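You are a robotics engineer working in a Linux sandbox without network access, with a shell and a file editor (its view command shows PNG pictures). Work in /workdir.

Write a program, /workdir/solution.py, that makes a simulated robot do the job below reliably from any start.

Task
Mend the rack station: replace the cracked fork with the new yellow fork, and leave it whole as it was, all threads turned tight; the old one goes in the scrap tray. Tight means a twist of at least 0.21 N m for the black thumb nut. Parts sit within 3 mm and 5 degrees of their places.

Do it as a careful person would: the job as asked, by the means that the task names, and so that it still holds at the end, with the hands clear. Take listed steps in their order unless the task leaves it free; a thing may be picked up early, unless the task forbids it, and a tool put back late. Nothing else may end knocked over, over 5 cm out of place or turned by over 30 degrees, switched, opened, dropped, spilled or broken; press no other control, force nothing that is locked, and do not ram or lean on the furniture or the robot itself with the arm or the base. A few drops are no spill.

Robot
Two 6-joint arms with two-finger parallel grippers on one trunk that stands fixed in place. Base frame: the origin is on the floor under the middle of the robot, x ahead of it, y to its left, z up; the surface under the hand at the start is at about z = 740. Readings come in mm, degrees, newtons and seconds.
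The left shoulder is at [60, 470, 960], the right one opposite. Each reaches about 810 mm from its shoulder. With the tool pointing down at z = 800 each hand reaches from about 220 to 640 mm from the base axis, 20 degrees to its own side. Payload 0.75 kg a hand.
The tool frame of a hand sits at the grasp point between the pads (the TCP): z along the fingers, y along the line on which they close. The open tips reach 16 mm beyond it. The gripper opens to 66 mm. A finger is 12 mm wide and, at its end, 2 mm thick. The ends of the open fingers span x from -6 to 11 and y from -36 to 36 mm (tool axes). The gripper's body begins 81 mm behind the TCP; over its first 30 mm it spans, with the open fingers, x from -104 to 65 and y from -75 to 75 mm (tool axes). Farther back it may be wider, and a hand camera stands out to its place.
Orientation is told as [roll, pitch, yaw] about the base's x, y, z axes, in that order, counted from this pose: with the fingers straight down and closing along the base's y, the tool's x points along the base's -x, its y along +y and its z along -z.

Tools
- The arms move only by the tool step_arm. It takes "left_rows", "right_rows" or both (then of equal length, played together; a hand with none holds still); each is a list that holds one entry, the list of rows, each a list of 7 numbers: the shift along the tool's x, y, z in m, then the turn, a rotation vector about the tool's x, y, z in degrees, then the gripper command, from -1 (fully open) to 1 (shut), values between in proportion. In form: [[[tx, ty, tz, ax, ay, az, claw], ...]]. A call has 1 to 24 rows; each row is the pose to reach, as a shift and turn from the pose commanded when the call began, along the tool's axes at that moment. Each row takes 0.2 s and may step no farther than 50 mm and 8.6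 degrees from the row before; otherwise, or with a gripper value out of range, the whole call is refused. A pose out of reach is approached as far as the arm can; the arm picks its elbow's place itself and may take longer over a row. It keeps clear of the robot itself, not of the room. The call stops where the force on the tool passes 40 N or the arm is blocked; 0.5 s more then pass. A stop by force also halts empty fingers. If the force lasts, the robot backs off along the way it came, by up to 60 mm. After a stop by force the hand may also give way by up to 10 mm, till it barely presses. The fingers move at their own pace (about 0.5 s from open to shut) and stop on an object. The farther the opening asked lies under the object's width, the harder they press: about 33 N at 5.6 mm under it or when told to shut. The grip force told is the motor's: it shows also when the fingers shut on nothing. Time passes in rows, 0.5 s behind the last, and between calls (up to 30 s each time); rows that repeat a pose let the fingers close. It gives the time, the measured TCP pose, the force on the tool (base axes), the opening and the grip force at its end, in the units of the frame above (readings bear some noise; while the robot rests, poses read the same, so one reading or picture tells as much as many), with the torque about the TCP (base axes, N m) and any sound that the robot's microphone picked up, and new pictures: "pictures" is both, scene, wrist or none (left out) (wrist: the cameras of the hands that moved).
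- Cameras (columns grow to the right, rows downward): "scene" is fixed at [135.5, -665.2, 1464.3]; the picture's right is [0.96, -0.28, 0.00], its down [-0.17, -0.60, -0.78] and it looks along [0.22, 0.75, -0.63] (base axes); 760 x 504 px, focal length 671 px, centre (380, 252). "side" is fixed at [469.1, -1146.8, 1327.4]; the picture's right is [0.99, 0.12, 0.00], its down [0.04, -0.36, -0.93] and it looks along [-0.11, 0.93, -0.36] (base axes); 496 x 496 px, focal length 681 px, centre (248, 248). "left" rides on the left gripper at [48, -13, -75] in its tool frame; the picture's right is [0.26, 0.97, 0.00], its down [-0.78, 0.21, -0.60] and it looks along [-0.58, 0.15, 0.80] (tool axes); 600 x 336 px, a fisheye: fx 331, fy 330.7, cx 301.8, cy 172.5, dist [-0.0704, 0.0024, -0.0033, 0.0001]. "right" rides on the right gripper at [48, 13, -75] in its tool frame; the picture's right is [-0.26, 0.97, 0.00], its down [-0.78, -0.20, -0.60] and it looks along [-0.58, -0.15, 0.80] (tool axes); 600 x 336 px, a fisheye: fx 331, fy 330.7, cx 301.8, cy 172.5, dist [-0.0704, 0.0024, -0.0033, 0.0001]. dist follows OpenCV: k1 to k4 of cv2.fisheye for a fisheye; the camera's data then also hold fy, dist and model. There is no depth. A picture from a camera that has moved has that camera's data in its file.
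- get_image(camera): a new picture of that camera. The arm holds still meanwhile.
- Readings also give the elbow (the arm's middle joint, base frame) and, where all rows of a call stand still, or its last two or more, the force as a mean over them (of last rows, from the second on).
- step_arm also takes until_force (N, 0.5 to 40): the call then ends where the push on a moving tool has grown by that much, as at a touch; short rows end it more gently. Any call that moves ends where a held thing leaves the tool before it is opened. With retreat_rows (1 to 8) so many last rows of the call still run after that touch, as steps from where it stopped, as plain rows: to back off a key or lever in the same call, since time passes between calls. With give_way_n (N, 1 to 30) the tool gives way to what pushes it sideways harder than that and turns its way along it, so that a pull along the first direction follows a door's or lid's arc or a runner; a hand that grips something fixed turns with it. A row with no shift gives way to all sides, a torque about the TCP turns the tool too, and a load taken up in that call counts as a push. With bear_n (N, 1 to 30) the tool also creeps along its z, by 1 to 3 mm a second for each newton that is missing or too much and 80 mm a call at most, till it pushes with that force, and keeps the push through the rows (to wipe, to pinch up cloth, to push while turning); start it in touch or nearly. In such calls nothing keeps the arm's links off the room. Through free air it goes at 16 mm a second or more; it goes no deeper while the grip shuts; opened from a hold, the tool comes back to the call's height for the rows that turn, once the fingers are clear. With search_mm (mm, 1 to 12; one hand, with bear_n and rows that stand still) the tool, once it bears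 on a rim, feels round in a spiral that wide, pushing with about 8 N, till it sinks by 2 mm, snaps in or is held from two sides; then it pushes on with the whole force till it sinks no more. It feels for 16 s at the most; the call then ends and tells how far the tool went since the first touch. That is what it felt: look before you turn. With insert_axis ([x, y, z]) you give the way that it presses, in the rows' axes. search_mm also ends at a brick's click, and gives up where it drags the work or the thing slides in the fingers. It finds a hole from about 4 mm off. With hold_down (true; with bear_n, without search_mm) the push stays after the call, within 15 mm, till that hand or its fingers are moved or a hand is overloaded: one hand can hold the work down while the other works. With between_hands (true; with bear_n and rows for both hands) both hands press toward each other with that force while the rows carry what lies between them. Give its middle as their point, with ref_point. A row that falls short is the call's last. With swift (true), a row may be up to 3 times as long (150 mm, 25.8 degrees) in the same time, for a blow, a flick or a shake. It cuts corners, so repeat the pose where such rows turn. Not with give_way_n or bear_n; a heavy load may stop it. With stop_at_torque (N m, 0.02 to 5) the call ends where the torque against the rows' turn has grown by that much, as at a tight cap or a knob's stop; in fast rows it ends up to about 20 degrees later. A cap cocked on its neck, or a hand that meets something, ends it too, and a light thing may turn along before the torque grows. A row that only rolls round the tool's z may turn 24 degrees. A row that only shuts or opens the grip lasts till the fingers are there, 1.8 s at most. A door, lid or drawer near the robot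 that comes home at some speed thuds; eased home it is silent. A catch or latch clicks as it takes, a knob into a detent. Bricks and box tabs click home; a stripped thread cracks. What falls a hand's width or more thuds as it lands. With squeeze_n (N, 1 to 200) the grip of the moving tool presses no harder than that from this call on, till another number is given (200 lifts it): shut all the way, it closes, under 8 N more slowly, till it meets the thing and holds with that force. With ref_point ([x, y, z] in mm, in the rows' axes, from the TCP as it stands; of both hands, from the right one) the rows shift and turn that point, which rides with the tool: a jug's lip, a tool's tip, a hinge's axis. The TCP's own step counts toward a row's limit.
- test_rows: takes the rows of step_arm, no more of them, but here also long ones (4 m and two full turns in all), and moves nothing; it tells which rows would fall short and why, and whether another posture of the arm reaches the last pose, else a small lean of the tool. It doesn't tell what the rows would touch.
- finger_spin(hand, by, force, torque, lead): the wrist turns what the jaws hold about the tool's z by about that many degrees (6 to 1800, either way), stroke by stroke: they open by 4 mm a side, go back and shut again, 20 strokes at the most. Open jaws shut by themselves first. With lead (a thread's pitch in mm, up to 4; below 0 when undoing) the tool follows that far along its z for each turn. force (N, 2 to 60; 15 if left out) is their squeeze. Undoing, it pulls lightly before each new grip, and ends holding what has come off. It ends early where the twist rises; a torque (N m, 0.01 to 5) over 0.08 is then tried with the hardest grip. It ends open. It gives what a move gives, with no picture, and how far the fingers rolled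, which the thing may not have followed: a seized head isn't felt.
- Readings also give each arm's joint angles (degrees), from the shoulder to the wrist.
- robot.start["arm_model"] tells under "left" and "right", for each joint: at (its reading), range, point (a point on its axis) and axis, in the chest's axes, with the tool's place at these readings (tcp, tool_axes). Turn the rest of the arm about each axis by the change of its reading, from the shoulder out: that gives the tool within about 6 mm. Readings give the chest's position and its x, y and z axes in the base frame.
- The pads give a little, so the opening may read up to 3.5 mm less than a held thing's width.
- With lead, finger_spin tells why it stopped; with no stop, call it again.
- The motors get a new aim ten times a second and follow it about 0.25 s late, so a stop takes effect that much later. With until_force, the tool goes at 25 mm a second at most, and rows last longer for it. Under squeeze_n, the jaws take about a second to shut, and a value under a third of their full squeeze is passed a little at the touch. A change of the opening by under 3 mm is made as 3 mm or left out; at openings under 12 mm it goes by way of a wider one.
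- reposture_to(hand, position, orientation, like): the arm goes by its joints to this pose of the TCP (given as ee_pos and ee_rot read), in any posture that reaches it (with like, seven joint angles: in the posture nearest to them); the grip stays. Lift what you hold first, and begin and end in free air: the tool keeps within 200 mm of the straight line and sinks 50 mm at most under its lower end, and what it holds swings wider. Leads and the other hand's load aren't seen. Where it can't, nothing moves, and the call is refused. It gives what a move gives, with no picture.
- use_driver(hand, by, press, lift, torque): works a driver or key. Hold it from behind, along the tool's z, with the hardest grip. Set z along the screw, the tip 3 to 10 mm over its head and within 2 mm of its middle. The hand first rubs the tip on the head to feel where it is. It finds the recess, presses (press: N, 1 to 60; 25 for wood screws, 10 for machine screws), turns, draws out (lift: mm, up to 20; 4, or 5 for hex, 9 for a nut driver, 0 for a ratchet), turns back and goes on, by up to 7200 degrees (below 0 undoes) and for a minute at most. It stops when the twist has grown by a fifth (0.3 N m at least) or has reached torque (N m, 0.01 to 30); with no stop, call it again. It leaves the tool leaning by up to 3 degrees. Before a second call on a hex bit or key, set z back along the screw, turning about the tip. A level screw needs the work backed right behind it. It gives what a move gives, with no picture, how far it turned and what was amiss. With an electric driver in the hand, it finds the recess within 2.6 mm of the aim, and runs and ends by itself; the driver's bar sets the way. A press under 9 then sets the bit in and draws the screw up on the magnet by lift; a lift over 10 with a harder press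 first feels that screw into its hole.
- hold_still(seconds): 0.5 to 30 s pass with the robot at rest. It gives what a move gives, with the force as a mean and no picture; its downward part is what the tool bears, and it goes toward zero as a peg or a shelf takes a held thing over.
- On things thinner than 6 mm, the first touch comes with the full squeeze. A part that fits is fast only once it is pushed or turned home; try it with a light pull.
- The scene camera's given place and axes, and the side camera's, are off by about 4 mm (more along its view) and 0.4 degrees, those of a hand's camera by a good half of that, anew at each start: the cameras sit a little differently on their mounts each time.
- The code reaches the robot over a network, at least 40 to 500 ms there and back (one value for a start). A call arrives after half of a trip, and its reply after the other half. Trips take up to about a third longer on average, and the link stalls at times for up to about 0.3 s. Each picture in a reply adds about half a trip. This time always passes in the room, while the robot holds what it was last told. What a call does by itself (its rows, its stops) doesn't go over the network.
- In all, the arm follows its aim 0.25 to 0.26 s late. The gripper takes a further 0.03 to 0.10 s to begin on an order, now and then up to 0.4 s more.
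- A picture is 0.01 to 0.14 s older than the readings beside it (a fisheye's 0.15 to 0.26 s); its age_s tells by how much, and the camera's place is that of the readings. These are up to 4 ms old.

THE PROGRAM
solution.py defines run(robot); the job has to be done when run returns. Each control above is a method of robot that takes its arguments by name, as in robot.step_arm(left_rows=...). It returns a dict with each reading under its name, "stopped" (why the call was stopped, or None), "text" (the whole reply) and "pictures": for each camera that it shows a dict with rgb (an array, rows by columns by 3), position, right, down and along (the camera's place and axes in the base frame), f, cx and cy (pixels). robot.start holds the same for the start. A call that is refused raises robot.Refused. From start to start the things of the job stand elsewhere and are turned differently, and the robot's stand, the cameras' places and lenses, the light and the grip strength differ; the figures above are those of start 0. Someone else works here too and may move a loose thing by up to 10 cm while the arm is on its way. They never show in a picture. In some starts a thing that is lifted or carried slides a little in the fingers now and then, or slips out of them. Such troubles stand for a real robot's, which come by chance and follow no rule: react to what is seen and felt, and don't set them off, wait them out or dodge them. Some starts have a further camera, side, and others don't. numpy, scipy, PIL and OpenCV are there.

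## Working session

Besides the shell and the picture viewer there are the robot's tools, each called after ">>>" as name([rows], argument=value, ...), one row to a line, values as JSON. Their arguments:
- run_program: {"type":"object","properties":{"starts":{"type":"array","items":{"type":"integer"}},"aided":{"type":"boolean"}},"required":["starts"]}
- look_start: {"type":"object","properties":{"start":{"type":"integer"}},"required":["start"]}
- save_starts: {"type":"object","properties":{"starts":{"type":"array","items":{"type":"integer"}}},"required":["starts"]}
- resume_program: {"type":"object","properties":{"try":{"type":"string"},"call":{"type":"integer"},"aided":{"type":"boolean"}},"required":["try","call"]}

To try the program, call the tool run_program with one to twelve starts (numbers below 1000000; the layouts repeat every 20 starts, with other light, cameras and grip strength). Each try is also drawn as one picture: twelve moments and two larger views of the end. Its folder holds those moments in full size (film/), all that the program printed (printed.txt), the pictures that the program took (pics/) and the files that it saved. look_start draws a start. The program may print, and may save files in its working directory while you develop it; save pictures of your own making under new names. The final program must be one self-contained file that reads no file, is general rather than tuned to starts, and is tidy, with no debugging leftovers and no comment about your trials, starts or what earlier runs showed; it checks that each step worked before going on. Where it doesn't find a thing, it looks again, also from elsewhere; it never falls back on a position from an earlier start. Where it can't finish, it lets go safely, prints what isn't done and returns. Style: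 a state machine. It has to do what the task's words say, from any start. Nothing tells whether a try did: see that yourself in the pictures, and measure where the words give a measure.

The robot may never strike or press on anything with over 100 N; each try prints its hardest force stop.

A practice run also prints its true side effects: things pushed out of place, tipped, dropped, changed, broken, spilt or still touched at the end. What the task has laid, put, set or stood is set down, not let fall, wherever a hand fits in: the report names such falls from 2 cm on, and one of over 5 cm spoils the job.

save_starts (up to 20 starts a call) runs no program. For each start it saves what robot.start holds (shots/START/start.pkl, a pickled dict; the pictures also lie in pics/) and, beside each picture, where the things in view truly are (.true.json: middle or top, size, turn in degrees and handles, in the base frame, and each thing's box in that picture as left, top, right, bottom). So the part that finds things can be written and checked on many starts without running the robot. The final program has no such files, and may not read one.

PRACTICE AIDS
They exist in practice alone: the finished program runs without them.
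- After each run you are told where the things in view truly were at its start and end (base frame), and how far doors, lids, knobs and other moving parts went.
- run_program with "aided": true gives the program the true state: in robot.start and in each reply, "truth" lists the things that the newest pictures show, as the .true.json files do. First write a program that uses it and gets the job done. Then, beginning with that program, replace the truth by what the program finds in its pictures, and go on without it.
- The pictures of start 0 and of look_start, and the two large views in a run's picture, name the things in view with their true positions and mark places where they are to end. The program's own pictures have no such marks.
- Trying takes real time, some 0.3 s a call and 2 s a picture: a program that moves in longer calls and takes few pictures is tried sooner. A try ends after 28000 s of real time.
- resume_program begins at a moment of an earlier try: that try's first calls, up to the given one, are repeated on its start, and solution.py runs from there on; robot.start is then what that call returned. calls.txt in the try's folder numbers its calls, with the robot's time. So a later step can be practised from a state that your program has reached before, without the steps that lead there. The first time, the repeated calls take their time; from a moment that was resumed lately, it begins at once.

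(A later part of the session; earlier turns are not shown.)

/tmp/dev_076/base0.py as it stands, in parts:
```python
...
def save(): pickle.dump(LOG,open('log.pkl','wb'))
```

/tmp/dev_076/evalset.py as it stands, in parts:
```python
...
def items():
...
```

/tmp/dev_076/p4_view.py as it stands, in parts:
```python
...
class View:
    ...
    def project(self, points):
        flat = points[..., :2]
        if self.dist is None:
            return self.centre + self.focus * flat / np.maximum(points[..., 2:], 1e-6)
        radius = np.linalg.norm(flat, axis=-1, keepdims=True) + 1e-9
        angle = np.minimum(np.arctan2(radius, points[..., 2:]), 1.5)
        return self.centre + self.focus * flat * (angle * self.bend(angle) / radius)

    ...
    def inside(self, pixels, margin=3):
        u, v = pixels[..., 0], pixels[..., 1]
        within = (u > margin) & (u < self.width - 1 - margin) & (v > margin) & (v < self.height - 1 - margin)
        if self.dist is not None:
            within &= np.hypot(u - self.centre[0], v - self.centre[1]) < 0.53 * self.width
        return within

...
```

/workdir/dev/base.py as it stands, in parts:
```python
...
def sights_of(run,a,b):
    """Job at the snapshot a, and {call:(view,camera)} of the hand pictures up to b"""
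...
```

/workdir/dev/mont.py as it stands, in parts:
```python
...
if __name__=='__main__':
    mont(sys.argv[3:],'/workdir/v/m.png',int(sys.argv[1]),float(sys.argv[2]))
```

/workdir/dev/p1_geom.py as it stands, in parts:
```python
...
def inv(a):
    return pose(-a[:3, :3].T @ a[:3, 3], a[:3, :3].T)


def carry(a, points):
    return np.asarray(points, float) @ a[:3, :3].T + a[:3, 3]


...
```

```bash
cd /workdir/dev; sed -n 361,700p p8_job.py; cat base.py
```

```text
        part = min(lost, key=lambda part: part.failures)
        last, sweep = part.at, self.sweep(part.middle())
        first = list(islice(sweep, 2))
        self.review(first)
        if self.kit.those(Place.LOST) != lost:
            return State.CHOOSE
        finder = Finder(part, self.kit, self.station)
        sights, tried, best, best_score = [], [], None, 0.47
        for sight in chain(first, sweep):
            sights.append(sight)
            hint = finder.hint(sights, last, tried)
            if hint is not None:
                part.at = hint
                tried.append(part.middle())
                score, at = finder.identify(hint, [*self.close_sights(part.middle(), 3, **NEAR_LOOK), sight][:3])
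                if score > best_score:
                    best, best_score = at, score
                part.at = last
            if best_score > max(0.63 - 0.01 * len(sights), 0.52) or len(tried) > 5:
                break
        if best is None:
            part.failures += 2
            raise DeadEnd(f"{part.name} is nowhere to be seen")
        finder.note(best)
        return State.CHOOSE

    def approach(self):
        """Comes down over the part with open fingers, looking at each height."""
        part, arm, grip = self.move.part, self.move.arm, self.move.grip
        self.park(self.other(arm))
        to_spin = part.shape is NUT and part.place is Place.SEAT
        clear, hover = self.clear_height(), 9.0 if to_spin else 0.0
        self.travel(arm, drawn_up(part.at @ grip, clear + 45))
        arm.fingers_to(self.move.opening)
        seen = False
        for height in (clear, 0, 0):
            view = self.look(arm)
            if part.place is Place.SEAT:
                if height and self.is_missing(part, [(view, arm.camera)], 0.4):
                    self.lose(part, "is not on its seat")
            else:
                seen = self.confirm(arm, view, part, least=0.4 if seen else 0.5)
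                if not seen and not height:
                    self.lose(part, "is not where it was")
                if np.abs(between(self.move.start, part.at)).max() > 12:
                    return State.CHOOSE
            if height or arm.tool[2, 3] > (part.at @ grip)[2, 3] + hover + 6:
                self.go(arm, drawn_up(part.at @ grip, max(height, hover)), pace=10.0)
        if to_spin:
            if self.move.goal is not Place.SEAT:
                return State.UNSCREW
            return State.TIGHTEN if part.run_down else State.RUN_DOWN
        if not arm.settle(arm.within_reach(part.at @ grip), 0.9, 1.2):
            raise Setback(f"the fingers don't get around {part.name}")
        return State.GRASP

    def shut_on(self):
        """Grips the part; the holder with a short stroke, lest the fingers snap at its cone if it slides down."""
        part, arm, width = self.move.part, self.move.arm, self.move.width
        arm.fingers_to(min(width - 5.5, FLANGE_WIDTH - 9) if part.shape is HOLDER else 0)
        if abs(arm.gap - width) > 3.5:
            self.lose(part, "is not between the fingers")

    def grasp(self):
        part, arm = self.move.part, self.move.arm
        self.shut_on()
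        self.confirm(arm, self.look(arm), part, {Place.SEAT: 0.5, Place.TABLE: 1.5, Place.ASTRAY: 4.0}[part.place], 0.4)
        self.held = inv(arm.tool) @ part.at
        rise = 16 if part.place is Place.TABLE else max(part.lift + 4, 16)
        part.place, sideways = Place.HAND, self.way_out_of_fork()
        if sideways is None:
            self.draw(rise * UP)
        else:
            self.draw(sideways, 8)
        if self.move.goal is not Place.SEAT:
            return State.SET_DOWN
        return State.SLIDE_IN if part.shape is HOLDER else State.LOWER_ON

    def nut_height(self):
        return self.move.part.at[2, 3] - TABLE_Z - NUT_SEAT

    def take_nut_anew(self, twist):
        """Opens the fingers, turns the wrist there, measures how high the nut stands and grips it."""
        nut, arm = self.move.part, self.move.arm
        if arm.claw > 0:
            arm.fingers_to(nut.opening)
        arm.roll(twist - arm.twist, rest=3)
        view = self.look(arm)
        at, _ = arm.sight(view, nut.group, nut.at, spread(0.3, 0.3, 2.5, 1, 1, 0.05), self.things(nut))
        if at is not None:
            nut.at = raised(nut.at, 0.7 * (at[2, 3] - nut.at[2, 3]))
        tool = nut.at @ self.move.grip
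        if not arm.settle(tool @ rolled(yaw_of(inv(tool) @ arm.tool)), 1.3, 2.5):
            raise Setback(f"the fingers don't get around {nut.name}")
        self.shut_on()

    def turn_nut(self, angle, **options):
        """Turns the nut, clockwise above zero, by one stroke at most. Tells whether it stopped the hand."""
        nut, arm, way = self.move.part, self.move.arm, np.sign(angle)
        if arm.claw < 1 or way * (arm.twist + angle) > STROKE_END:
            self.take_nut_anew(-way * STROKE_END)
            if way > 0 and self.nut_height() > nut.rest - 2:
                self.go(arm, raised(arm.tool, (nut.at @ self.move.grip)[2, 3] - arm.tool[2, 3] - 5), free=False)
        before = arm.twist
        reply = arm.roll(way * min(abs(angle), STROKE_END - way * before), **options)
        nut.at = raised(nut.at, min(PITCH * (before - arm.twist) / 360, nut.rest - self.nut_height()))
        return bool(reply["stopped"])

    def unscrew(self):
        nut, arm = self.move.part, self.move.arm
        nut.tight = nut.run_down = nut.bears = False
        for _ in range(14):
            self.turn_nut(-2 * STROKE_END)
            if self.nut_height() > nut.rest - 1.5:
                begin = arm.tool
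                self.go(arm, raised(begin, 10), free=False)
                if arm.tool[2, 3] > begin[2, 3] + 4:
                    self.held, nut.place = inv(begin) @ nut.at, Place.HAND
                    self.draw(16 * UP)
                    return State.SET_DOWN
                self.go(arm, begin, free=False)
        raise Setback(f"{nut.name} does not come off")

    def set_down(self):
        """Carries the held part to its spot on the table or in the tray, and lets go of it once it stands."""
        move, tray = self.move, self.kit.tray
        part, arm = move.part, move.arm
        self.look(arm)
        if part.shape is HOLDER and move.lie is None:
            at = arm.tool @ self.held
            self.go(arm, upright(*at[:3, 3], yaw_of(at)) @ inv(self.held), pace=4.0)
        for _ in range(3):
            part.at = arm.tool @ self.held
            move.target = Planner(part, self.kit, self.arms, self.station, self.ground).put_away(move, inv(self.held))
            self.travel(arm, self.holding(50 if move.goal is Place.TRAY else 18))
            view = self.look(arm)
            if move.goal is not Place.TRAY:
                break
            before = tray.at
            if not self.confirm(arm, view, tray):
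                self.find(tray, chain([(view, arm.camera)], self.far_sights()))
            move.target = tray.at @ inv(before) @ move.target
            if np.abs(between(before, tray.at)).max() < 10:
                break
        self.go(arm, self.holding(14), pace=8.0)
        self.look(arm)
        self.go(arm, self.holding(6), pace=2.0)
        if not -10 < self.press_down() < 6:
            if move.goal is Place.TABLE:
                self.ground = np.maximum(self.ground, tops([(part.shape, move.target)]))
            raise Setback(f"{part.name} does not come to stand")
        if move.lie is not None:
            self.setbacks += 1
            self.let_go(Place.LOST)
        elif not self.confirm(arm, self.let_go(move.goal), part):
            self.lose(part, "is not where it was put")
        return State.CHOOSE

    def lower_on(self):
        """Threads the part onto its pins or studs."""
        part, arm, seat = self.move.part, self.move.arm, self.move.target
        self.travel(arm, self.holding(part.lead + 24))
        self.look(arm)
        for attempt in range(12):
            self.go(arm, self.holding(part.lead + 12), pace=5.0)
            self.look(arm)
            self.go(arm, self.holding(part.lead + 4), pace=1.5)
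            if np.linalg.norm(self.off_target()[:2]) > 1.5 and attempt % 3 < 2:
                continue
            self.go(arm, self.holding(part.lead - 6), pace=0.55, free=False, wiggle=0.2 + 0.02 * attempt)
            self.look(arm)
            if self.off_target()[2] < part.lead - 2.8:
                break
        else:
            raise Setback(f"{part.name} does not go on")
        if self.press_down(part.rest, wiggle=0.15) > part.rest + 3:
            raise Setback(f"{part.name} sticks on its way down")
        part.tight = part.run_down = part.bears = False
        view = self.let_go(Place.SEAT)
        part.at = raised(seat, part.rest)
        if not self.confirm(arm, view, part, 0.7):
            self.lose(part, "is not on its seat")
        part.tight = part.shape is not NUT
        return State.CHOOSE

    def run_down(self):
        """Runs a nut down to just short of the bar, which rocks on the fork if one nut bears on it alone."""
        nut = self.move.part
        second = any(other.run_down for other in self.kit.nuts)
        for _ in range(18):
            rest = self.nut_height() - (-1.5 if second else FIRST_GAP)
            if rest < 0.2:
                break
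            if self.turn_nut(360 * rest / PITCH, stop_at_torque=TOUCH_TWIST):
                self.turn_nut(-130)
                if self.nut_height() < 2.5:
                    break
        else:
            raise Setback(f"{nut.name} does not run down")
        nut.run_down = True
        self.withdraw()
        return State.CHOOSE

    def tighten(self):
        """Turns a nut down on the bar, then on in small steps until two readings in a row tell that it is tight.

        The twist aimed at lies well over the one asked for. It is eased where the fingers slip grip after grip.
        """
        nut, arm = self.move.part, self.move.arm
        nut.bears = nut.bears or any(self.turn_nut(160, pace=8.0, stop_at_torque=TOUCH_TWIST) for _ in range(7))
        if not nut.bears:
            raise Setback(f"{nut.name} does not come to bear")
        for tight in TIGHT_TWISTS:
            twists = [0.0]
            while len(twists) < 16 and arm.gap > nut.width - 1.5:
                self.turn_nut(5 if twists[-1] < 0.2 else 3)
                twists.append(arm.resistance - WRIST_FRICTION)
                if min(twists[-2:]) > tight - 0.04 and np.mean(twists[-2:]) > tight:
                    nut.tight, nut.at = True, self.station @ nut.seat
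                    self.doubt_next_nut()
                    self.withdraw()
                    return State.CHOOSE
            self.take_nut_anew(wrap(arm.twist - 70, 180))
        raise Setback(f"{nut.name} does not get tight")

    def doubt_next_nut(self):
        """The clamp may settle as the holder goes in, so the nuts are then tightened again, turn and turn about."""
        if self.tightenings_due:
            self.tightenings_due -= 1
            self.kit.nuts[self.tightenings_due % 2].tight = False

    def slide_in(self):
        """Slides the holder's groove into the fork, feeling sideways and up and down where it doesn't go."""
        part, arm, fork = self.move.part, self.move.arm, self.kit.new_fork
        seat = self.move.target = fork.at @ inv(fork.seat) @ part.seat
        groove = np.array([0, 0, GROOVE_PLAY])

        def tool(x, side=0.0, height=0.0):
            return seat @ pose(groove + (x, side, height)) @ inv(self.held)

        def where():
            return (inv(seat) @ arm.tool @ self.held)[:3, 3] - groove

        def push_home(trim):
            feels, wish = iter(GROOVE_FEELS), np.zeros(2)
            while where()[0] < -1.5:
                before = where()[0]
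                self.go(arm, tool(min(before + 11, 6), *wish + trim), pace=0.9, free=False, wiggle=0.15)
                trim = np.clip(trim + 0.6 * (wish - where()[1:]), -3, 3)
                if where()[0] < min(before + 4, -1.5):
                    wish = next(feels, None)
                    if wish is None:
                        return False
                    self.go(arm, tool(where()[0] - 6, *wish + trim), pace=1.5, free=False)
            return True

        self.travel(arm, tool(-70, 0, 10))
        self.look(arm)
        allowance = np.zeros(2)
        for _ in range(4):
            self.go(arm, tool(-46, *allowance), pace=4.0)
            self.look(arm)
            arm.settle(tool(-38, *allowance), 1.2, 1.0)
            if push_home(allowance):
                break
            allowance = np.clip(allowance - 0.75 * where()[1:], -2, 2)
        else:
            raise Setback(f"{part.name} does not go into the fork")
        self.look(arm)
        self.go(arm, tool(4), pace=1.0, free=False, wiggle=0.15)
        self.press_down()
        part.tight = False
        seen = self.confirm(arm, self.let_go(Place.SEAT), part, 2.0)
        off = between(seat, part.at)
        if not seen or np.linalg.norm(off[:2]) > 2.5 or abs(off[5]) > 4:
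            self.lose(part, "is not on its seat")
        part.tight, self.tightenings_due = True, LAST_TIGHTENINGS
        self.doubt_next_nut()
        return State.CHOOSE

    def inspect(self):
        """Looks over the finished work."""
        spots = carry(self.station, (-30, 0, BAR_SEAT)), self.kit.old_fork.middle() + 10 * UP
        self.review([*self.close_sights(spots[0], 2, **WIDE_LOOK), *self.close_sights(spots[1], 1, **WIDE_LOOK)])
        if self.kit.those(Place.LOST):
            raise Setback("a part is not where it was put")
        return State.RETIRE

    def recover(self):
        """Draws the hand back from where things went wrong. What it holds is put down, to be taken anew."""
        move = self.move
        if self.setbacks > MAX_SETBACKS + 2:
            return State.RETIRE
        if move is None:
            return State.CHOOSE
        part, arm = move.part, move.arm
        part.failures += 1
        if part.place is not Place.HAND:
            arm.fingers_to(move.opening)
            self.go(arm, drawn_up(arm.tool, 50), pace=10.0, free=False)
            return State.CHOOSE
        sideways = self.way_out_of_fork()
        if sideways is not None:
            self.go(arm, pose(sideways) @ arm.tool, pace=4.0, free=False)
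        self.go(arm, raised(arm.tool, 40), pace=4.0, free=False)
        move.goal, move.target = Place.TABLE, move.start
        return State.SET_DOWN

    def retire(self):
        """Tells what is left undone, lets down what is still held, and takes the hands clear."""
        for part, goal in self.kit.undone():
            print(f"not done: {part.name} is not {'in the scrap tray' if goal is Place.TRAY else 'on its seat'}")
        for nut in self.kit.nuts:
            if not nut.tight:
                print(f"not done: {nut.name} is not tight")
        if self.move:
            part, arm = self.move.part, self.move.arm
            if part.place is Place.HAND:
                fall = self.relief().room(carry(arm.tool @ self.held, part.cloud), 0)
                arm.go(raised(arm.tool, -max(fall, 0)), pace=4.0, free=False)
                part.place, part.at = Place.LOST, arm.tool @ self.held
            arm.fingers_to(self.move.opening)
        for arm in self.arms:
            self.park(arm)
        return State.DONE


def run(robot):
    Job(robot).run()
exec(open('/workdir/dev/model0.py').read()); exec(open('/workdir/dev/p3_parts.py').read()); exec(open('/workdir/dev/p5_arm.py').read())
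def log(run):
    import glob
    return pickle.load(open(sorted(glob.glob('/workdir/runs/%s*/log.pkl'%run))[0],'rb'))
class Fake:
    def __init__(s,start): s.start=start
def replay(L,side):
    """yields index, arm (absorbed), commanded joints"""
    a=Arm(Fake(L[0][2]),side)
    for i,(n,k,r) in enumerate(L):
        if n=='step_arm' and side+'_rows' in k:
            row=np.array(k[side+'_rows'][0][-1]); a.aim=a.aim@pose(row[:3]*1000,turn(row[3:6])); a.absorb(r)
            yield i,a,a.chain.solve(a.aim,a.joints),r
SEATS=dict(fork=(OLD_FORK,pose((0,0,70))),bar=(BAR,pose((0,0,84))),left=(NUT,pose((0,48,96))),right=(NUT,pose((0,-48,96))),holder=(HOLDER,pose((-60,0,28))))
def sights(L,verbose=False):
    """replays the KF; yields index, arm, view, seats, station pose, fit, correction"""
    tr={t['name']:t for t in L[0][2]['truth']}; c=tr['clamp bar']['centre']; S=upright(c[0],c[1],740)
    want=dict(fork=('cracked fork',(-30,0,77)),bar=('clamp bar',(0,0,90)),left=('black thumb nut',(0,48,105)),right=('black thumb nut',(0,-48,105)),holder=('empty tool holder',(-60,0,91)))
    seats=dict(SEATS); F=Fake(L[0][2]); arms={h:Arm(F,h) for h in ('left','right')}
    for i,(n,k,r) in enumerate(L):
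        if 'left_ee_pos' in r:
            for a in arms.values(): a.absorb(r)
        if n=='get_image' and k['camera'] in arms:
            a=arms[k['camera']]; F.get_image=lambda camera:r
            for key,(name,p) in want.items():
                d=[np.linalg.norm(t['centre']-carry(S,p)) for t in r['truth'] if t['name']==name]
                if key in seats and d and min(d)>1.8 and (name!='black thumb nut' or min(d)<60 or len(d)==2): del seats[key]
            v=a.look(); t0=a.tool; at,f=a.sight(v,[(BASE,pose())]+list(seats.values()),S,least=.35)
            yield i,a,v,dict(seats),S,f,between(t0,a.tool)
exec(open('/workdir/dev/p6_room.py').read())
def truths(things):
    d={t['name']:t for t in things}; r={}
    c=d['clamp bar']['centre']; r['S']=upright(c[0],c[1],740)
    t=d['yellow fork']; r['F']=upright(*t['centre'][:2],740,t['yaw']+90)@pose((30,0,0))
    t=d['scrap tray']; r['T']=upright(*t['centre'][:2],740,t['yaw']+90)
    return r
exec(open('/workdir/dev/p65_kit.py').read()); exec(open('/workdir/dev/p7_plan.py').read()); exec(open('/workdir/dev/p75_find.py').read())
def calls(run,side,a,b,src=None):
    """commanded vs measured, for calls a..b"""
    L=log(run); st=pickle.load(open(sorted(__import__('glob').glob('/workdir/runs/%s*/snaps.pkl'%run))[0],'rb'))['start']; arm=Arm(Fake(st),side); n0=min(i for i,e in enumerate(L) if e is not None)
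    if n0: arm.aim=job_at(src or run,n0)[0].arms[side=='right'].aim
    for i,e in enumerate(L):
        if e is None: continue
        n,k,r=e
        if n=='step_arm' and side+'_rows' in k:
            row=np.array(k[side+'_rows'][0][-1]); arm.aim=arm.aim@pose(row[:3]*1000,turn(row[3:6])); arm.absorb(r); aim=arm.aim
            if r['stopped'] or 'out of reach' in r['text']: arm.aim=arm.read
            if a<=i<=b: yield i,arm,aim,k,r
def job_at(run,call):
    """the Job as at the last snapshot before call, with the arms' readings of that call"""
    import glob
    g=dict(globals()); 
    if 'Job' not in g:
        exec(open('/workdir/dev/p8_job.py').read(),globals())
        src=open('/workdir/dev/rec.py').read(); import io as _io; globals().update(_io=_io,_pk=pickle)
        exec(src[src.index('def _objects'):src.index('def _state')],globals())
    old=pickle.load(open(sorted(glob.glob('/workdir/runs/%s*/snaps.pkl'%run))[0],'rb')); k=max(c for c in old['snaps'] if c<=call)
    F=Fake(old['start']); J=Job(F); _restore(J,old['snaps'][k][1]); L=log(run)
    for i in range(k+1,call+1):
        if 'left_ee_pos' in L[i][2]:
            for a in J.arms: a.absorb(L[i][2])
    F.get_image=lambda camera:L[call][2]
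    return J,old['snaps'][k][0]
def tilt_of(a): return float(np.degrees(np.arccos(np.clip(abs(a[2, 2]), 0, 1))))
def sights_of(run,a,b):
    """Job at the snapshot a, and {call:(view,camera)} of the hand pictures up to b"""
    J,_=job_at(run,a); L=log(run); out={}; truth={}
    J.S0=truths(L[0][2]['truth'])['S'] if {'yellow fork','scrap tray'}<={t['name'] for t in L[0][2]['truth']} else upright(*[t for t in L[0][2]['truth'] if t['name']=='clamp bar'][0]['centre'][:2],740)
    for i in range(a+1,b+1):
        n,k,r=L[i]
        if 'left_ee_pos' in r:
            for arm in J.arms: arm.absorb(r)
        if n=='get_image' and k['camera'] in('left','right'):
            arm=J.arms[k['camera']=='right']; J.robot.get_image=lambda camera:r; out[i]=(J.look(arm),arm.camera); out[i][0].raw=r['pictures'][k['camera']]['rgb']; out[i][0].truth=r.get('truth')
    return J,out
```

```bash
cd /workdir/dev; cat sev2.py; echo ----; cat sev4.py; echo ----; cat sev5.py; echo; cat sub.py; ls ../runs | tail -12; ls ../runs/077_start42; nproc; free -g
```

```text
import sys; exec(open('/workdir/dev/samp.py').read())
from multiprocessing import Pool
S=samples()
def one(i):
    s=S[i]; J,p,V=setup(s); F=Finder(p,J.kit,J.station); t0=time.time(); m=true_mid(s); out=[]
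    for kind in ('wide','scene','park'):
        for sight in V.get(kind,[]):
            H=[(sc,np.linalg.norm(carry(at,p.shape.middle)[:2]-m[:2])) for sc,at in F.hints(sight)]
            out.append('%s %.2f/%.2f'%(kind[0],max([sc for sc,e in H if e<25],default=0),max([sc for sc,e in H if e>=45],default=0)))
    return '%2d %-7s %3d | %s | %.0fs'%(i,p.name.split()[-1],s['truth']['tilt'],'  '.join(out),time.time()-t0)
cv2.setNumThreads(1); idx=[int(a) for a in sys.argv[1:]] or range(len(S))
for l in Pool(2).imap(one,idx): print(l,flush=True)
----
# python dev/sev4.py [patch.py ...] : hint on the wide sights, identify on the near ones, for all samples
import sys; exec(open('/workdir/dev/samp.py').read())
from multiprocessing import Pool
for a in sys.argv[1:]:
    if a.endswith('.py'): exec(open(a).read())
S=samples()
def one(i):
    s=S[i]; J,p,V=setup(s); F=Finder(p,J.kit,J.station); t0=time.time(); m=true_mid(s); sights=[]; out=[]; good=None
    last=p.at if p.at is not None else pose(m)
    for sight in V.get('wide',[])[:2]:
        sights.append(sight); h=F.hint(sights,last,[])
        e=None if h is None else np.linalg.norm((p.middle(h)-m)[:2]); out.append('-' if e is None else '%d'%e)
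        if e is not None and e<30: good=h; break
    r=''
    if V.get('near') and 'noid' not in sys.argv:
        sc,at=F.identify(good if good is not None else pose(m+5-p.shape.middle),V['near'][:3]); dt=abs(wrap(tip_of(at)-s['truth']['tilt'],180 if p.shape is BAR else 360)); err=np.linalg.norm(p.middle(at)-m)
        r='%.2f tip %3d err %4.1f %s'%(sc,tip_of(at),err,'' if dt<12 and err<6 else 'BAD')
    return '%2d %-6s %3d z%3d | %-8s %s| %s %.0fs'%(i,p.name.split()[-1],s['truth']['tilt'],m[2]-740,' '.join(out),'' if good is not None else 'MISS',r,time.time()-t0)
cv2.setNumThreads(1); idx=[int(a) for a in sys.argv[1:] if a.isdigit()] or range(len(S))
for l in Pool(2).imap(one,idx): print(l,flush=True)
----
# candidates of the hint stage: best true / best false score, by the doubt used and the tips scanned
import sys; exec(open('/workdir/dev/samp.py').read())
from multiprocessing import Pool
S=samples()
def one(i):
    s=S[i]; J,p,V=setup(s); F=Finder(p,J.kit,J.station); t0=time.time(); m=true_mid(s); R=[]
    if not V.get('wide'): return i,None
    sight=V['wide'][0]; x,y=J.station[:2,3]; spots=grid(max(x-260,STAND_FRONT),x+130,y-420,y+320,4); last=p.at if p.at is not None else pose(m)
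    near=np.linalg.norm((spots-p.middle(last))[:,:2],axis=1)<120
    for k,tip in enumerate(p.lies):
        for some in (near,~near):
            for at in F.guesses(sight,spots[some],[tip],3):
                row=[k,abs(tip_of(at)-abs(tip))>.5]
                for d in (ROUGH,spread(5,5,4,5,5,6)):
                    sc,a=F.judge(at,[sight],d); row+=[sc*F.is_free(a),np.linalg.norm((p.middle(a)-m)[:2])]
                R.append(row)
    return i,(p.name.split()[-1],s['truth']['tilt'],np.array(R,float).reshape(-1,6),np.linalg.norm((p.middle(last)-m)[:2]))
cv2.setNumThreads(1)
pickle.dump(dict(Pool(2).map(one,range(len(S)),1)),open('/tmp/sev5.pkl','wb'))

def sub(f,a,b):
    f='/workdir/dev/'+f; s=open(f).read(); assert s.count(a)==1,(f,a,s.count(a)); open(f,'w').write(s.replace(a,b))
def cut(f,a,b,new):
    f='/workdir/dev/'+f; s=open(f).read(); assert s.count(a)==1,(f,a,s.count(a)); i=s.index(a); j=s.index(b,i) if b else len(s); open(f,'w').write(s[:i]+new+s[j:])
075_start0
075_start2
075_start6
076_start0
076_start2
076_start6
077_start40
077_start42
077_start44
077_start46
077_start48
077_start51
calls.txt
film
film.png
ground.png
log.pkl
out.txt
pics
printed.txt
snaps.pkl
solution.py
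2
               total        used        free      shared  buff/cache   available
Mem:               3           0           3           0           0           3
Swap:              0           0           0
```

```bash
cd /workdir; cat dev/rec.py; cat dev/xdrop.py; cat dev/opts.py; grep -n "SEARCH\|search" runs/077_start42/out.txt | head -30
```

```text
# ---- development wrapper ----
import pickle as _pk, traceback as _tb, sys as _sys, io as _io, os as _os, glob as _glob, time as _time
np.set_printoptions(precision=1,suppress=True,linewidth=200)
_out=open('out.txt','w')
def tilt_of(a): return float(np.degrees(np.arccos(np.clip(abs(a[2, 2]), 0, 1))))
class _Rec:
    def __init__(s,r,start,n0=0): s.__dict__.update(r=r,start=start,log=[('start',{},start)],n0=n0,last=r.start,seen={})
    @property
    def n(s): return s.n0+len(s.log)-1
    def __getattr__(s,n):
        a=getattr(s.r,n)
        if n=='Refused': return a
        def f(**k):
            res=a(**k); s.log.append((n,k,res)); s.__dict__['last']={**s.last,**res}
            if res.get('stopped') and 'torque grew' not in res['stopped'] or res.get('sound'): say('  !',str(res.get('stopped'))[:90],res.get('sound') or '')
            if 'out of reach' in res.get('text',''): say('  ! out of reach')
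            return res
        return f
def say(*a): print(REC.n,*[('%.2f'%x if isinstance(x,(float,np.floating)) else x) for x in a],file=_out,flush=True)
def _nm(J,shape): return {BASE:'base',NUT:'nut',BAR:'bar',OLD_FORK:'old',NEW_FORK:'new',HOLDER:'holder',TRAY:'tray'}.get(shape,'fingers')
_TN={'old':'cracked fork','new':'yellow fork','bar':'clamp bar','nut':'black thumb nut','holder':'empty tool holder','tray':'scrap tray'}
def _truth(J,part,at):
    T=REC.last.get('truth') or []; S0=getattr(J,'S0',None)
    c=[t for t in T if t['name']==_TN[_nm(J,part.shape)]]
    if not c or S0 is None: return ''
    mid=carry(S0@inv(J.station)@at,part.shape.middle); t=min(c,key=lambda t:np.linalg.norm(t['centre']-mid))
    return 'true-belief %s yaw %.0f tilt %.0f/%.0f'%(np.round(t['centre']-mid).astype(int),wrap(t['yaw']+90-yaw_of(S0@inv(J.station)@at),180) if part.period else 0,t['tilt'],tilt_of(at))
def _odd(J):
    r=[]
    for t in REC.last.get('truth',[]):
        c=[p for p in J.kit.all if _TN[_nm(J,p.shape)]==t['name'] and p.at is not None and p.place is not Place.LOST]
        if t['name'] in _TN.values() and not any(np.linalg.norm(carry(J.S0@inv(J.station)@p.at,p.shape.middle)-t['centre'])<5 and t['tilt']<5 for p in c):
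            r.append('%s %s yaw %d tilt %d'%(t['name'],carry(inv(J.S0),t['centre']).astype(int),t['yaw'],t['tilt']))
    return r
def _patch(cls,name):
    def deco(f):
        old=getattr(cls,name); setattr(cls,name,lambda *a,**k:f(old,*a,**k))
    return deco
@_patch(Arm,'sight')
def _(old,arm,view,group,at,*a,**k):
    t0=arm.tool; r=old(arm,view,group,at,*a,**k); nm=_nm(JOB,group[0][0]); d=between(t0,arm.tool)
    if nm=='base':
        if r[1].count>20 and (r[1].score<.42 or np.abs(d).max()>2 and STATE not in('SURVEY','APPROACH')) or VERB: say('  see',arm.side[0],r[1].score,r[1].count,d)
    elif nm=='nut' and STATE in LOUD and a and a[0][2,2]>4: say('  gauge',r[1].score,r[1].count,'h',float(JOB.nut_height()),'saw',None if r[0] is None else float(r[0][2,3]-836))
    elif r[0] is None or r[1].score<.52 or np.abs(between(at,r[0])).max()>2.5 or VERB: say('  '+nm,r[1].score,r[1].count,None if r[0] is None else between(at,r[0])[[0,1,5]],d if np.abs(d).max()>1 else '')
    return r
@_patch(Job,'watch_load')
def _(old,J,arm,view,load):
    h=J.held; old(J,arm,view,load); d=between(h,J.held); back=inv(arm.tool@arm.mount); at=inv(arm.mount)@J.held
    e=Edges(view,load.group,at,[(s,back@p) for s,p in J.things()]); sc=e.score(at)
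    if VERB or sc<.45 or np.abs(d).max()>2.5: say('  held',sc,len(e.points),d,_truth(J,load,arm.tool@J.held))
@_patch(Job,'pick_out')
def _(old,J,view,camera,group,*a,**k):
    r=old(J,view,camera,group,*a,**k); (VERB or STATE!='SURVEY' or STATE in LOUD) and say('  pick',_nm(J,group[0][0]),r[1],None if r[0] is None else (r[0][:2,3],round(yaw_of(r[0])))); return r
def _rel(J):
    m=J.move; arm=m.arm
    if m.part.place is Place.HAND: return 'part',between(pose(),inv(m.target)@arm.tool@J.held)
    return 'tool',between(pose(),inv(m.part.at@m.grip)@arm.tool)[:3]
@_patch(Job,'go')
def _(old,J,arm,target,**k):
    try: old(J,arm,target,**k)
    finally:
        if (VERB or STATE in LOUD) and J.move and k.get('pace',30)<3: say('  go' if k.get('free') is False else '  fly',_rel(J)[1],'lag %.1f'%between(arm.tool,target)[2])
@_patch(Arm,'settle')
def _(old,arm,target,*a,**k):
    n=REC.n; r=old(arm,target,*a,**k)
    if VERB or REC.n-n>5: say('  settle',REC.n-n,between(arm.tool,target))
    return r
@_patch(Arm,'roll')
def _(old,arm,angle,*a,**k):
    t=arm.twist; r=old(arm,angle,*a,**k)
    if arm.gap<35 and (VERB or STATE in LOUD): say('  roll %.0f got %.1f'%(angle,arm.twist-t),'T',float(arm.resistance),'e5 %.1f'%yaw_of(inv(arm.read)@arm.aim),'z',float((inv(JOB.station)@arm.tool)[2,3]),'gap',arm.gap)
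    return r
@_patch(Job,'is_missing')
def _(old,J,part,sights,least=.5):
    sights=list(sights)
    fits=[locate(v,part.group,inv(c)@part.at,turned_doubt(PLACE_DOUBT,inv(c)),seen_from(c,J.things(part))) for v,c in sights]
    sc=[f.score for f in fits if f.count>=25]; r=old(J,part,sights,least)
    if sc and (max(sc)<least+.12 or STATE in LOUD): say('  shows',part.name,['%.2f/%d'%(f.score,f.count) for f in fits],'MISSING' if r else '')
    return r
def _tip(at): return round(float(np.degrees(np.arccos(np.clip(at[2,2],-1,1)))))
@_patch(Finder,'hint')
def _(old,F,sights,*a):
    t0=_time.process_time(); r=old(F,sights,*a); say('  hint',len(sights),None if r is None else (carry(inv(F.station),F.part.middle(r)).astype(int),_tip(r)),'%.0fs'%(_time.process_time()-t0)); return r
@_patch(Finder,'identify')
def _(old,F,hint,sights):
    t0=_time.process_time(); r=old(F,hint,sights); say('  ident',len(sights),float(r[0]),carry(inv(F.station),F.part.middle(r[1])).astype(int),'tip',_tip(r[1]),_truth(JOB,F.part,r[1]),'%.0fs'%(_time.process_time()-t0)); return r
@_patch(Finder,'note')
def _(old,F,at):
    old(F,at); say('  FOUND',F.part.name,F.part.place.name)
def _objects(J): return dict([('robot',J.robot),('job',J),('kit',J.kit)]+[(a.side,a) for a in J.arms]+[(p.name,p) for p in J.kit.all])
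_SKIP=('robot','chain','shape','grips','cloud','arms','kit','all','seat','width','opening','lead_','rest','period','tint','top','name','pinches','lies','lays','sames','twins')
def _snap(J,state):
    objs=_objects(J); ids={id(o):k for k,o in objs.items()}
    data={k:{a:(('MOVE',vars(v)) if isinstance(v,Move) else ('PLACE',v.name) if isinstance(v,Place) else v) for a,v in vars(o).items() if a not in _SKIP and not (a=='lead' and isinstance(o,Part))} for k,o in objs.items() if k not in('robot','kit')}
    class P(_pk.Pickler):
        def persistent_id(s,o): return ids.get(id(o)) or ('@'+o.name if isinstance(o,Place) else None)
    b=_io.BytesIO(); P(b).dump(data); SNAPS[REC.n]=(state.name,b.getvalue())
def _restore(J,blob):
    objs=_objects(J)
    class U(_pk.Unpickler):
        def persistent_load(s,k): return Place[k[1:]] if k[0]=='@' else objs[k]
    for k,d in U(_io.BytesIO(blob)).load().items():
        for a,v in d.items(): setattr(objs[k],a,Move(**{k:x for k,x in v[1].items() if k!='lay'}) if isinstance(v,tuple) and v and isinstance(v[0],str) and v[0]=='MOVE' else Place[v[1]] if isinstance(v,tuple) and v and isinstance(v[0],str) and v[0]=='PLACE' else v)
def _state(st):
    @_patch(Job,st.name.lower())
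    def _(old,J):
        global STATE
        STATE=st.name; _snap(J,st); m=J.move; t0=_time.process_time()
        if st.name=='APPROACH':
            gi=[i for i,q in enumerate(m.part.grips) if np.allclose(q,m.grip)] if m.lie is None else 'lay %d leans %.0f %.0f'%(_tip(m.lie),tilt_of(m.start@m.grip),tilt_of(m.target@m.grip))
            say('==',m.part.name,m.arm.side,'grip',gi,'~%.0f'%tilt_of(m.grip),'%.0f'%m.arm.chain.stretch(J.station@m.part.seat@m.grip),m.part.place.name,'->',m.goal.name,(inv(J.station)@m.target)[:2,3],'t=%d'%REC.last['time_s'])
        elif st.name not in('CHOOSE','GRASP','SET_DOWN','UNSCREW','SURVEY'): say(st.name)
        try: r=old(J)
        except Exception as e: say('  SETBACK',repr(e)[:200]); raise
        finally:
            if st.name=='SEARCH' and hasattr(J,'S0'): say('  truth',_odd(J))
        if st.name=='SURVEY':
            tr={t['name']:t for t in REC.start.get('truth',[])}
            if 'clamp bar' in tr: J.S0=upright(*tr['clamp bar']['centre'][:2],740)
            cv2.imwrite('ground.png',np.clip(Relief(J.ground,J.things()).heights[0]-740,0,127).astype(np.uint8)[::-1,::-1]*2)
        if st.name in('LOWER_ON','SLIDE_IN') and _truth(J,m.part,m.part.at): say('  placed',between(m.target,m.part.at),_truth(J,m.part,m.part.at))
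        if _time.process_time()-t0>25: say('  cpu',_time.process_time()-t0)
        return r
for _s in State:
    if _s.name!='DONE': _state(_s)
SNAPS={}; STATE=''; EXP=None; FIX=lambda J:None
exec(open('/workdir/dev/opts.py').read())
def run(robot):
    global REC,JOB
    try:
        if RESUME:
            old=_pk.load(open(_glob.glob('/workdir/runs/%s*/snaps.pkl'%RESUME[0])[0],'rb')); name,blob=old['snaps'][RESUME[1]]
            SNAPS.update({k:v for k,v in old['snaps'].items() if k<RESUME[1]})
            REC=_Rec(robot,old['start'],RESUME[1]); JOB=Job(REC); _restore(JOB,blob); FIX(JOB); EXP(JOB) if EXP else JOB.run(State[name])
        else:
            REC=_Rec(robot,robot.start); JOB=Job(REC); EXP(JOB) if EXP else JOB.run()
        say('END t=%d setbacks %d'%(REC.last['time_s'],JOB.setbacks),[p.name for p,g in JOB.kit.undone()] or '')
    except Exception: say(_tb.format_exc()); print(_tb.format_exc()[-900:])
    finally:
        _pk.dump(dict(start=REC.start,snaps=SNAPS),open('snaps.pkl','wb')); _pk.dump([None]*REC.n0+REC.log,open('log.pkl','wb'))
# drop hook: opens the fingers for a moment after some way travelled with a load
DROP=dict(left=None,move=None,done=0,rng=None)
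def arm_drop(J,chance=1.0,span=(15,260),most=99,only=None):
    rng=np.random.default_rng(int(abs(REC.start['left_ee_pos'][0]*1000+REC.start['right_ft_force'][0]*10))+SEED)
    @_patch(Arm,'send')
    def _(old,arm,aims,**k):
        m=J.move
        if not(m and m.arm is arm and m.part.place is Place.HAND): return old(arm,aims,**k)
        if DROP['move'] is not m:
            DROP['move']=m; ok=DROP['done']<most and rng.random()<chance and (only is None or _nm(J,m.part.shape) in only)
            DROP['left']=rng.uniform(*span) if ok else None
        if DROP['left'] is None: return old(arm,aims,**k)
        way=np.cumsum([np.linalg.norm(a[:3,3]-b[:3,3]) for a,b in zip([arm.aim]+aims,aims)]); i=int(np.searchsorted(way,DROP['left'])); DROP['left']-=way[-1]
        if i>=len(aims): return old(arm,aims,**k)
        i=min(i,17); DROP['left']=None; DROP['done']+=1; aims=aims[:i+3]; aims=aims+[aims[-1]]*(i+7-len(aims)); rows=[]
        say('  DROP',m.part.name,'at',(inv(J.station)@arm.tool@inv(arm.aim)@aims[i]@J.held)[:3,3].astype(int))
        for j,aim in enumerate(aims):
            st=inv(arm.aim)@aim; rows.append([*map(float,st[:3,3]/1000),*map(float,turn_of(st)),1-2*min(arm.gap+14,66)/66 if i<=j<i+4 else float(arm.claw)])
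        r=REC.step_arm(**{arm.side+'_rows':[rows]}); arm.absorb(r)
        if not r['stopped']:
            r=REC.step_arm(**{arm.side+'_rows':[[[0,0,0,0,0,0,float(arm.claw)]]*2]}); arm.absorb(r); arm.read=aims[-1]
        arm.aim=arm.read
        return r
RESUME=None; VERB=False; LOUD=''.split(',')
# drop hook: opens the fingers for a moment after some way travelled with a load
DROP=dict(left=None,move=None,done=0,rng=None)
def arm_drop(J,chance=1.0,span=(15,260),most=99,only=None):
    rng=np.random.default_rng(int(abs(REC.start['left_ee_pos'][0]*1000+REC.start['right_ft_force'][0]*10))+SEED)
    @_patch(Arm,'send')
    def _(old,arm,aims,**k):
        m=J.move
        if not(m and m.arm is arm and m.part.place is Place.HAND): return old(arm,aims,**k)
        if DROP['move'] is not m:
            DROP['move']=m; ok=DROP['done']<most and rng.random()<chance and (only is None or _nm(J,m.part.shape) in only)
            DROP['left']=rng.uniform(*span) if ok else None
        if DROP['left'] is None: return old(arm,aims,**k)
        way=np.cumsum([np.linalg.norm(a[:3,3]-b[:3,3]) for a,b in zip([arm.aim]+aims,aims)]); i=int(np.searchsorted(way,DROP['left'])); DROP['left']-=way[-1]
        if i>=len(aims): return old(arm,aims,**k)
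        i=min(i,17); DROP['left']=None; DROP['done']+=1; aims=aims[:i+3]; aims=aims+[aims[-1]]*(i+7-len(aims)); rows=[]
        say('  DROP',m.part.name,'at',(inv(J.station)@arm.tool@inv(arm.aim)@aims[i]@J.held)[:3,3].astype(int))
        for j,aim in enumerate(aims):
            st=inv(arm.aim)@aim; rows.append([*map(float,st[:3,3]/1000),*map(float,turn_of(st)),1-2*min(arm.gap+14,66)/66 if i<=j<i+4 else float(arm.claw)])
        r=REC.step_arm(**{arm.side+'_rows':[rows]}); arm.absorb(r)
        if not r['stopped']:
            r=REC.step_arm(**{arm.side+'_rows':[[[0,0,0,0,0,0,float(arm.claw)]]*2]}); arm.absorb(r); arm.read=aims[-1]
        arm.aim=arm.read
        return r
SEED=7
def EXP(J):
    arm_drop(J,chance=.3,span=(15,300),most=2); J.run()
17:338 SEARCH
28:421 SEARCH
45:518 SEARCH
60:624 SEARCH
```

```bash
cd /workdir; sed -n 55,100p runs/077_start42/out.txt; echo ======; sed -n 1,60p runs/077_start44/out.txt; cat dev/samp.py; ls runs/*/samples.pkl sets 2>/dev/null
```

```text
606 == the right nut right grip [2] ~24 535 TABLE -> SEAT [ -0. -48.] t=1254
618 LOWER_ON
620   DROP the right nut at [ -48 -111   40]
622   SETBACK Setback('the right nut has left the hand')
622 RECOVER
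624 SEARCH
630   hint 1 None 8s
630   hint 2 (array([-20,  46, 130]), 121) 9s
640   ident 3 0.54 [ 7 82 11] tip 40 true-belief [ -7 -34  96] yaw 0 tilt 0/40 15s
642   hint 3 None 6s
643   hint 4 None 10s
644   hint 5 (array([  0, -83,  12]), 46) 9s
656   ident 3 0.32 [ 23 -43  84] tip 3 true-belief [-24  92  24] yaw 0 tilt 0/3 15s
665   hint 6 None 8s
667   hint 7 None 5s
669   hint 8 None 7s
671   hint 9 None 6s
671   FOUND the right nut ASTRAY
671   truth ['clamp bar [ 1 -1 90] yaw -90 tilt 180', 'black thumb nut [ -39 -133   14] yaw -3 tilt 90']
671   cpu 110.21
671   SETBACK DeadEnd('no hand can move the right nut')
671 RECOVER
671   SETBACK DeadEnd('no hand can move the right nut')
671 RECOVER
671   SETBACK DeadEnd('no hand can move the right nut')
671 RECOVER
671 RETIRE
672 END t=1513 setbacks 31 ['the right nut', 'the tool holder']
======
8 == the tool holder right grip [0] ~0 551 SEAT -> TABLE [-150.9 -284.5] t=20
25   DROP the tool holder at [-130   -4   19]
27   SETBACK Setback('the tool holder has left the hand')
27 RECOVER
29 SEARCH
38   see l 0.77 496 [-1.  -0.4 -2.5 -0.1  0.1  0.1]
38   shows the right nut ['0.62/94', '0.00/0'] 
38   shows the left nut ['0.00/0', '0.59/94'] 
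38   hint 1 None 27s
38   hint 2 (array([-178, -108,   19]), 103) 31s
43   ident 3 0.69 [-178 -107   20] tip 104 true-belief [3 0 1] yaw 79 tilt 104/76 35s
43   FOUND the tool holder ASTRAY
43   truth ['empty tool holder [-176 -107   21] yaw -5 tilt 104', 'scrap tray [ -15 -200   12] yaw -90 tilt 0']
43   cpu 96.83
43 == the right nut right grip [] ~0 546 SEAT -> TABLE [-90.3 -89.7] t=145
101   ! stopped in row 1 (right hand): the held thing left the tool; the commanded pose is now the 
101   SETBACK Setback('the right nut has left the hand')
101 RECOVER
103 SEARCH
109   hint 1 (array([ -7,  38, 114]), 86) 9s
120   ident 3 0.16 [-17  37 121] tip 48 true-belief [ 17  11 -17] yaw 0 tilt 0/48 25s
120   hint 2 None 11s
123   hint 3 (array([ -26, -125,   25]), 151) 9s
133   ident 3 0.30 [ -17 -129   12] tip 180 true-belief [-3  1  3] yaw 0 tilt 90/0 20s
138   hint 4 None 11s
141   hint 5 None 11s
144   hint 6 None 8s
147   hint 7 None 7s
149   hint 8 None 6s
152   hint 9 (array([ 0, 77, 12]), 80) 8s
175   ident 3 0.41 [-11  73  12] tip 90 true-belief [ 12 -26  92] yaw 0 tilt 0/90 18s
177   hint 10 None 6s
179   hint 11 None 6s
183   hint 12 (array([  3, -85,  12]), 43) 7s
190   ident 3 0.45 [-11 -73   9] tip 89 true-belief [ -9 -56   6] yaw 0 tilt 90/89 17s
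192   hint 13 None 6s
194   hint 14 None 2s
200   hint 15 None 4s
202   hint 16 None 2s
204   hint 17 None 2s
204   SETBACK DeadEnd('the right nut is nowhere to be seen')
204   truth ['empty tool holder [-176 -107   21] yaw -5 tilt 104', 'black thumb nut [ -21 -129   15] yaw -34 tilt 90', 'scrap tray [ -15 -203   12] yaw -89 tilt 0']
204 RECOVER
204 SEARCH
211   hint 1 (array([ -8,  37, 116]), 89) 9s
222   ident 3 0.26 [-37  10 109] tip 47 true-belief [37 37 -5] yaw 0 tilt 0/47 24s
222   hint 2 None 9s
224   hint 3 (array([ -26, -125,   25]), 151) 8s
235   ident 3 0.32 [ -23 -127   20] tip 150 true-belief [ 2 -1 -6] yaw 0 tilt 90/30 19s
240   hint 4 None 10s
241   hint 5 None 11s
244   hint 6 None 10s
247   hint 7 None 7s
249   hint 8 None 9s
253   hint 9 (array([ 0, 77, 12]), 80) 8s
276   ident 3 0.39 [-11  77   9] tip 80 true-belief [ 11 -29  95] yaw 0 tilt 0/80 15s
279   hint 10 None 5s
281   hint 11 None 7s
285   hint 12 (array([  3, -84,  13]), 42) 7s
292   ident 3 0.35 [-12 -71  11] tip 90 true-belief [ -9 -58   3] yaw 0 tilt 90/90 16s
exec(open('/workdir/dev/base.py').read()); exec(open('/workdir/dev/p8_job.py').read())
import glob,time
TN={'the cracked fork':'cracked fork','the yellow fork':'yellow fork','the clamp bar':'clamp bar','the right nut':'black thumb nut','the left nut':'black thumb nut','the tool holder':'empty tool holder','the scrap tray':'scrap tray'}
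def build():
    out=[]
    for f in sorted(glob.glob('/workdir/runs/03[789]*/samples.pkl')+glob.glob('/workdir/runs/04*/samples.pkl')):
        run=f.split('/')[-2]; L=log(run); J=Job(Fake(L[0][2]))
        for s in pickle.load(open(f,'rb')):
            vs=[]
            for kind,n,cam,_ in s['views']:
                (h,p),=L[n][2]['pictures'].items(); gap=[e[2][h+'_finger_gap'] for e in L[:n+1] if h+'_finger_gap' in e[2]]
                vs.append((kind,n,cam,p,None if h=='scene' else (J.arms[h=='right'].mount,gap[-1])))
            s['views']=vs; s['run']=run; s['ground']=s['ground'].astype(np.float16); out.append(s)
    pickle.dump(out,open('/workdir/dev/samples.pkl','wb'))
def samples(): return pickle.load(open('/workdir/dev/samples.pkl','rb'))
def setup(s):
    J=Job.__new__(Job); J.kit=Kit(); J.station=s['station']; J.ground=s['ground'].astype(np.float32); J.move=None
    for p,(n,pl,at) in zip(J.kit.all,s['known']): p.place,p.at=Place[pl],at
    V={}
    for kind,n,cam,p,m in s['views']:
        v=View(p); v.n=n
        if m: v.blockers=[(sh,inv(m[0])@pl) for sh,pl in fingers(m[1])]
        V.setdefault(kind,[]).append((v,cam))
    return J,[p for p in J.kit.all if p.name==s['part']][0],V
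def true_mid(s,t=None): return carry(s['station']@inv(s['S0']),(t or s['truth'])['centre'])
def tip_of(at): return float(np.degrees(np.arccos(np.clip(at[2,2],-1,1))))
if sys.argv[0].endswith('samp.py'):
    build()
    for i,s in enumerate(samples()): print(i,s['run'],s['part'],carry(inv(s['S0']),s['truth']['centre']).astype(int),int(s['truth']['tilt']),[v[1] for v in s['views'] if v[0]=='near'])
runs/037_start41/samples.pkl
runs/038_start42/samples.pkl
runs/038_start43/samples.pkl
runs/039_start44/samples.pkl
runs/039_start45/samples.pkl
runs/039_start46/samples.pkl
runs/039_start47/samples.pkl
runs/039_start48/samples.pkl
runs/039_start49/samples.pkl
runs/039_start50/samples.pkl
runs/039_start51/samples.pkl

sets:
033_start0.pkl
033_start2.pkl
033_start3.pkl
033_start4.pkl
033_start6.pkl
033_start7.pkl
034_start10.pkl
034_start11.pkl
034_start3.pkl
034_start4.pkl
034_start8.pkl
034_start9.pkl
035_start12.pkl
035_start13.pkl
035_start15.pkl
035_start16.pkl
035_start17.pkl
035_start18.pkl
035_start19.pkl
035_start21.pkl
035_start22.pkl
035_start23.pkl
035_start25.pkl
035_start34.pkl
```

```bash
cd /workdir; ls -la runs/03[789]*/log.pkl runs/077*/log.pkl dev/samples.pkl 2>&1 | awk '{print $5,$9}'; cat > /tmp/n1.py <<'E'
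exec(open('/workdir/dev/base.py').read())
from PIL import Image
tiles=[]
for run,a,b,p in (('077_start42',624,671,(-39,-133,14)),('077_start44',103,204,(-21,-129,15))):
    J,S=sights_of(run,a,b)
    m=carry(J.station,p)
    for i,(v,c) in S.items():
        px=v.project(carry(inv(c),m)); d=np.linalg.norm(carry(inv(c),m))
        if v.inside(px,10) and carry(inv(c),m)[2]>0:
            im=np.pad(np.asarray(v.raw),((60,60),(60,60),(0,0)))[int(px[1]):int(px[1])+120,int(px[0]):int(px[0])+120]
            im=cv2.resize(np.ascontiguousarray(im).astype(np.uint8),(200,200),interpolation=cv2.INTER_CUBIC); cv2.putText(im,'%d %d'%(i,d),(3,14),0,.5,(0,255,0)); tiles.append(im)
while len(tiles)%7: tiles.append(tiles[0]*0)
Image.fromarray(np.concatenate([np.concatenate(tiles[k:k+7],1) for k in range(0,len(tiles),7)])).save('/workdir/v/m.png')
E
python /tmp/n1.py
```

```text
No directory
21526926 runs/037_start40/log.pkl
34434030 runs/037_start41/log.pkl
40663797 runs/039_start45/log.pkl
35071754 runs/039_start46/log.pkl
14006629 runs/039_start47/log.pkl
35663415 runs/039_start50/log.pkl
100223184 runs/077_start40/log.pkl
92558062 runs/077_start42/log.pkl
155337977 runs/077_start44/log.pkl
98712250 runs/077_start46/log.pkl
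115194639 runs/077_start48/log.pkl
103706946 runs/077_start51/log.pkl
```

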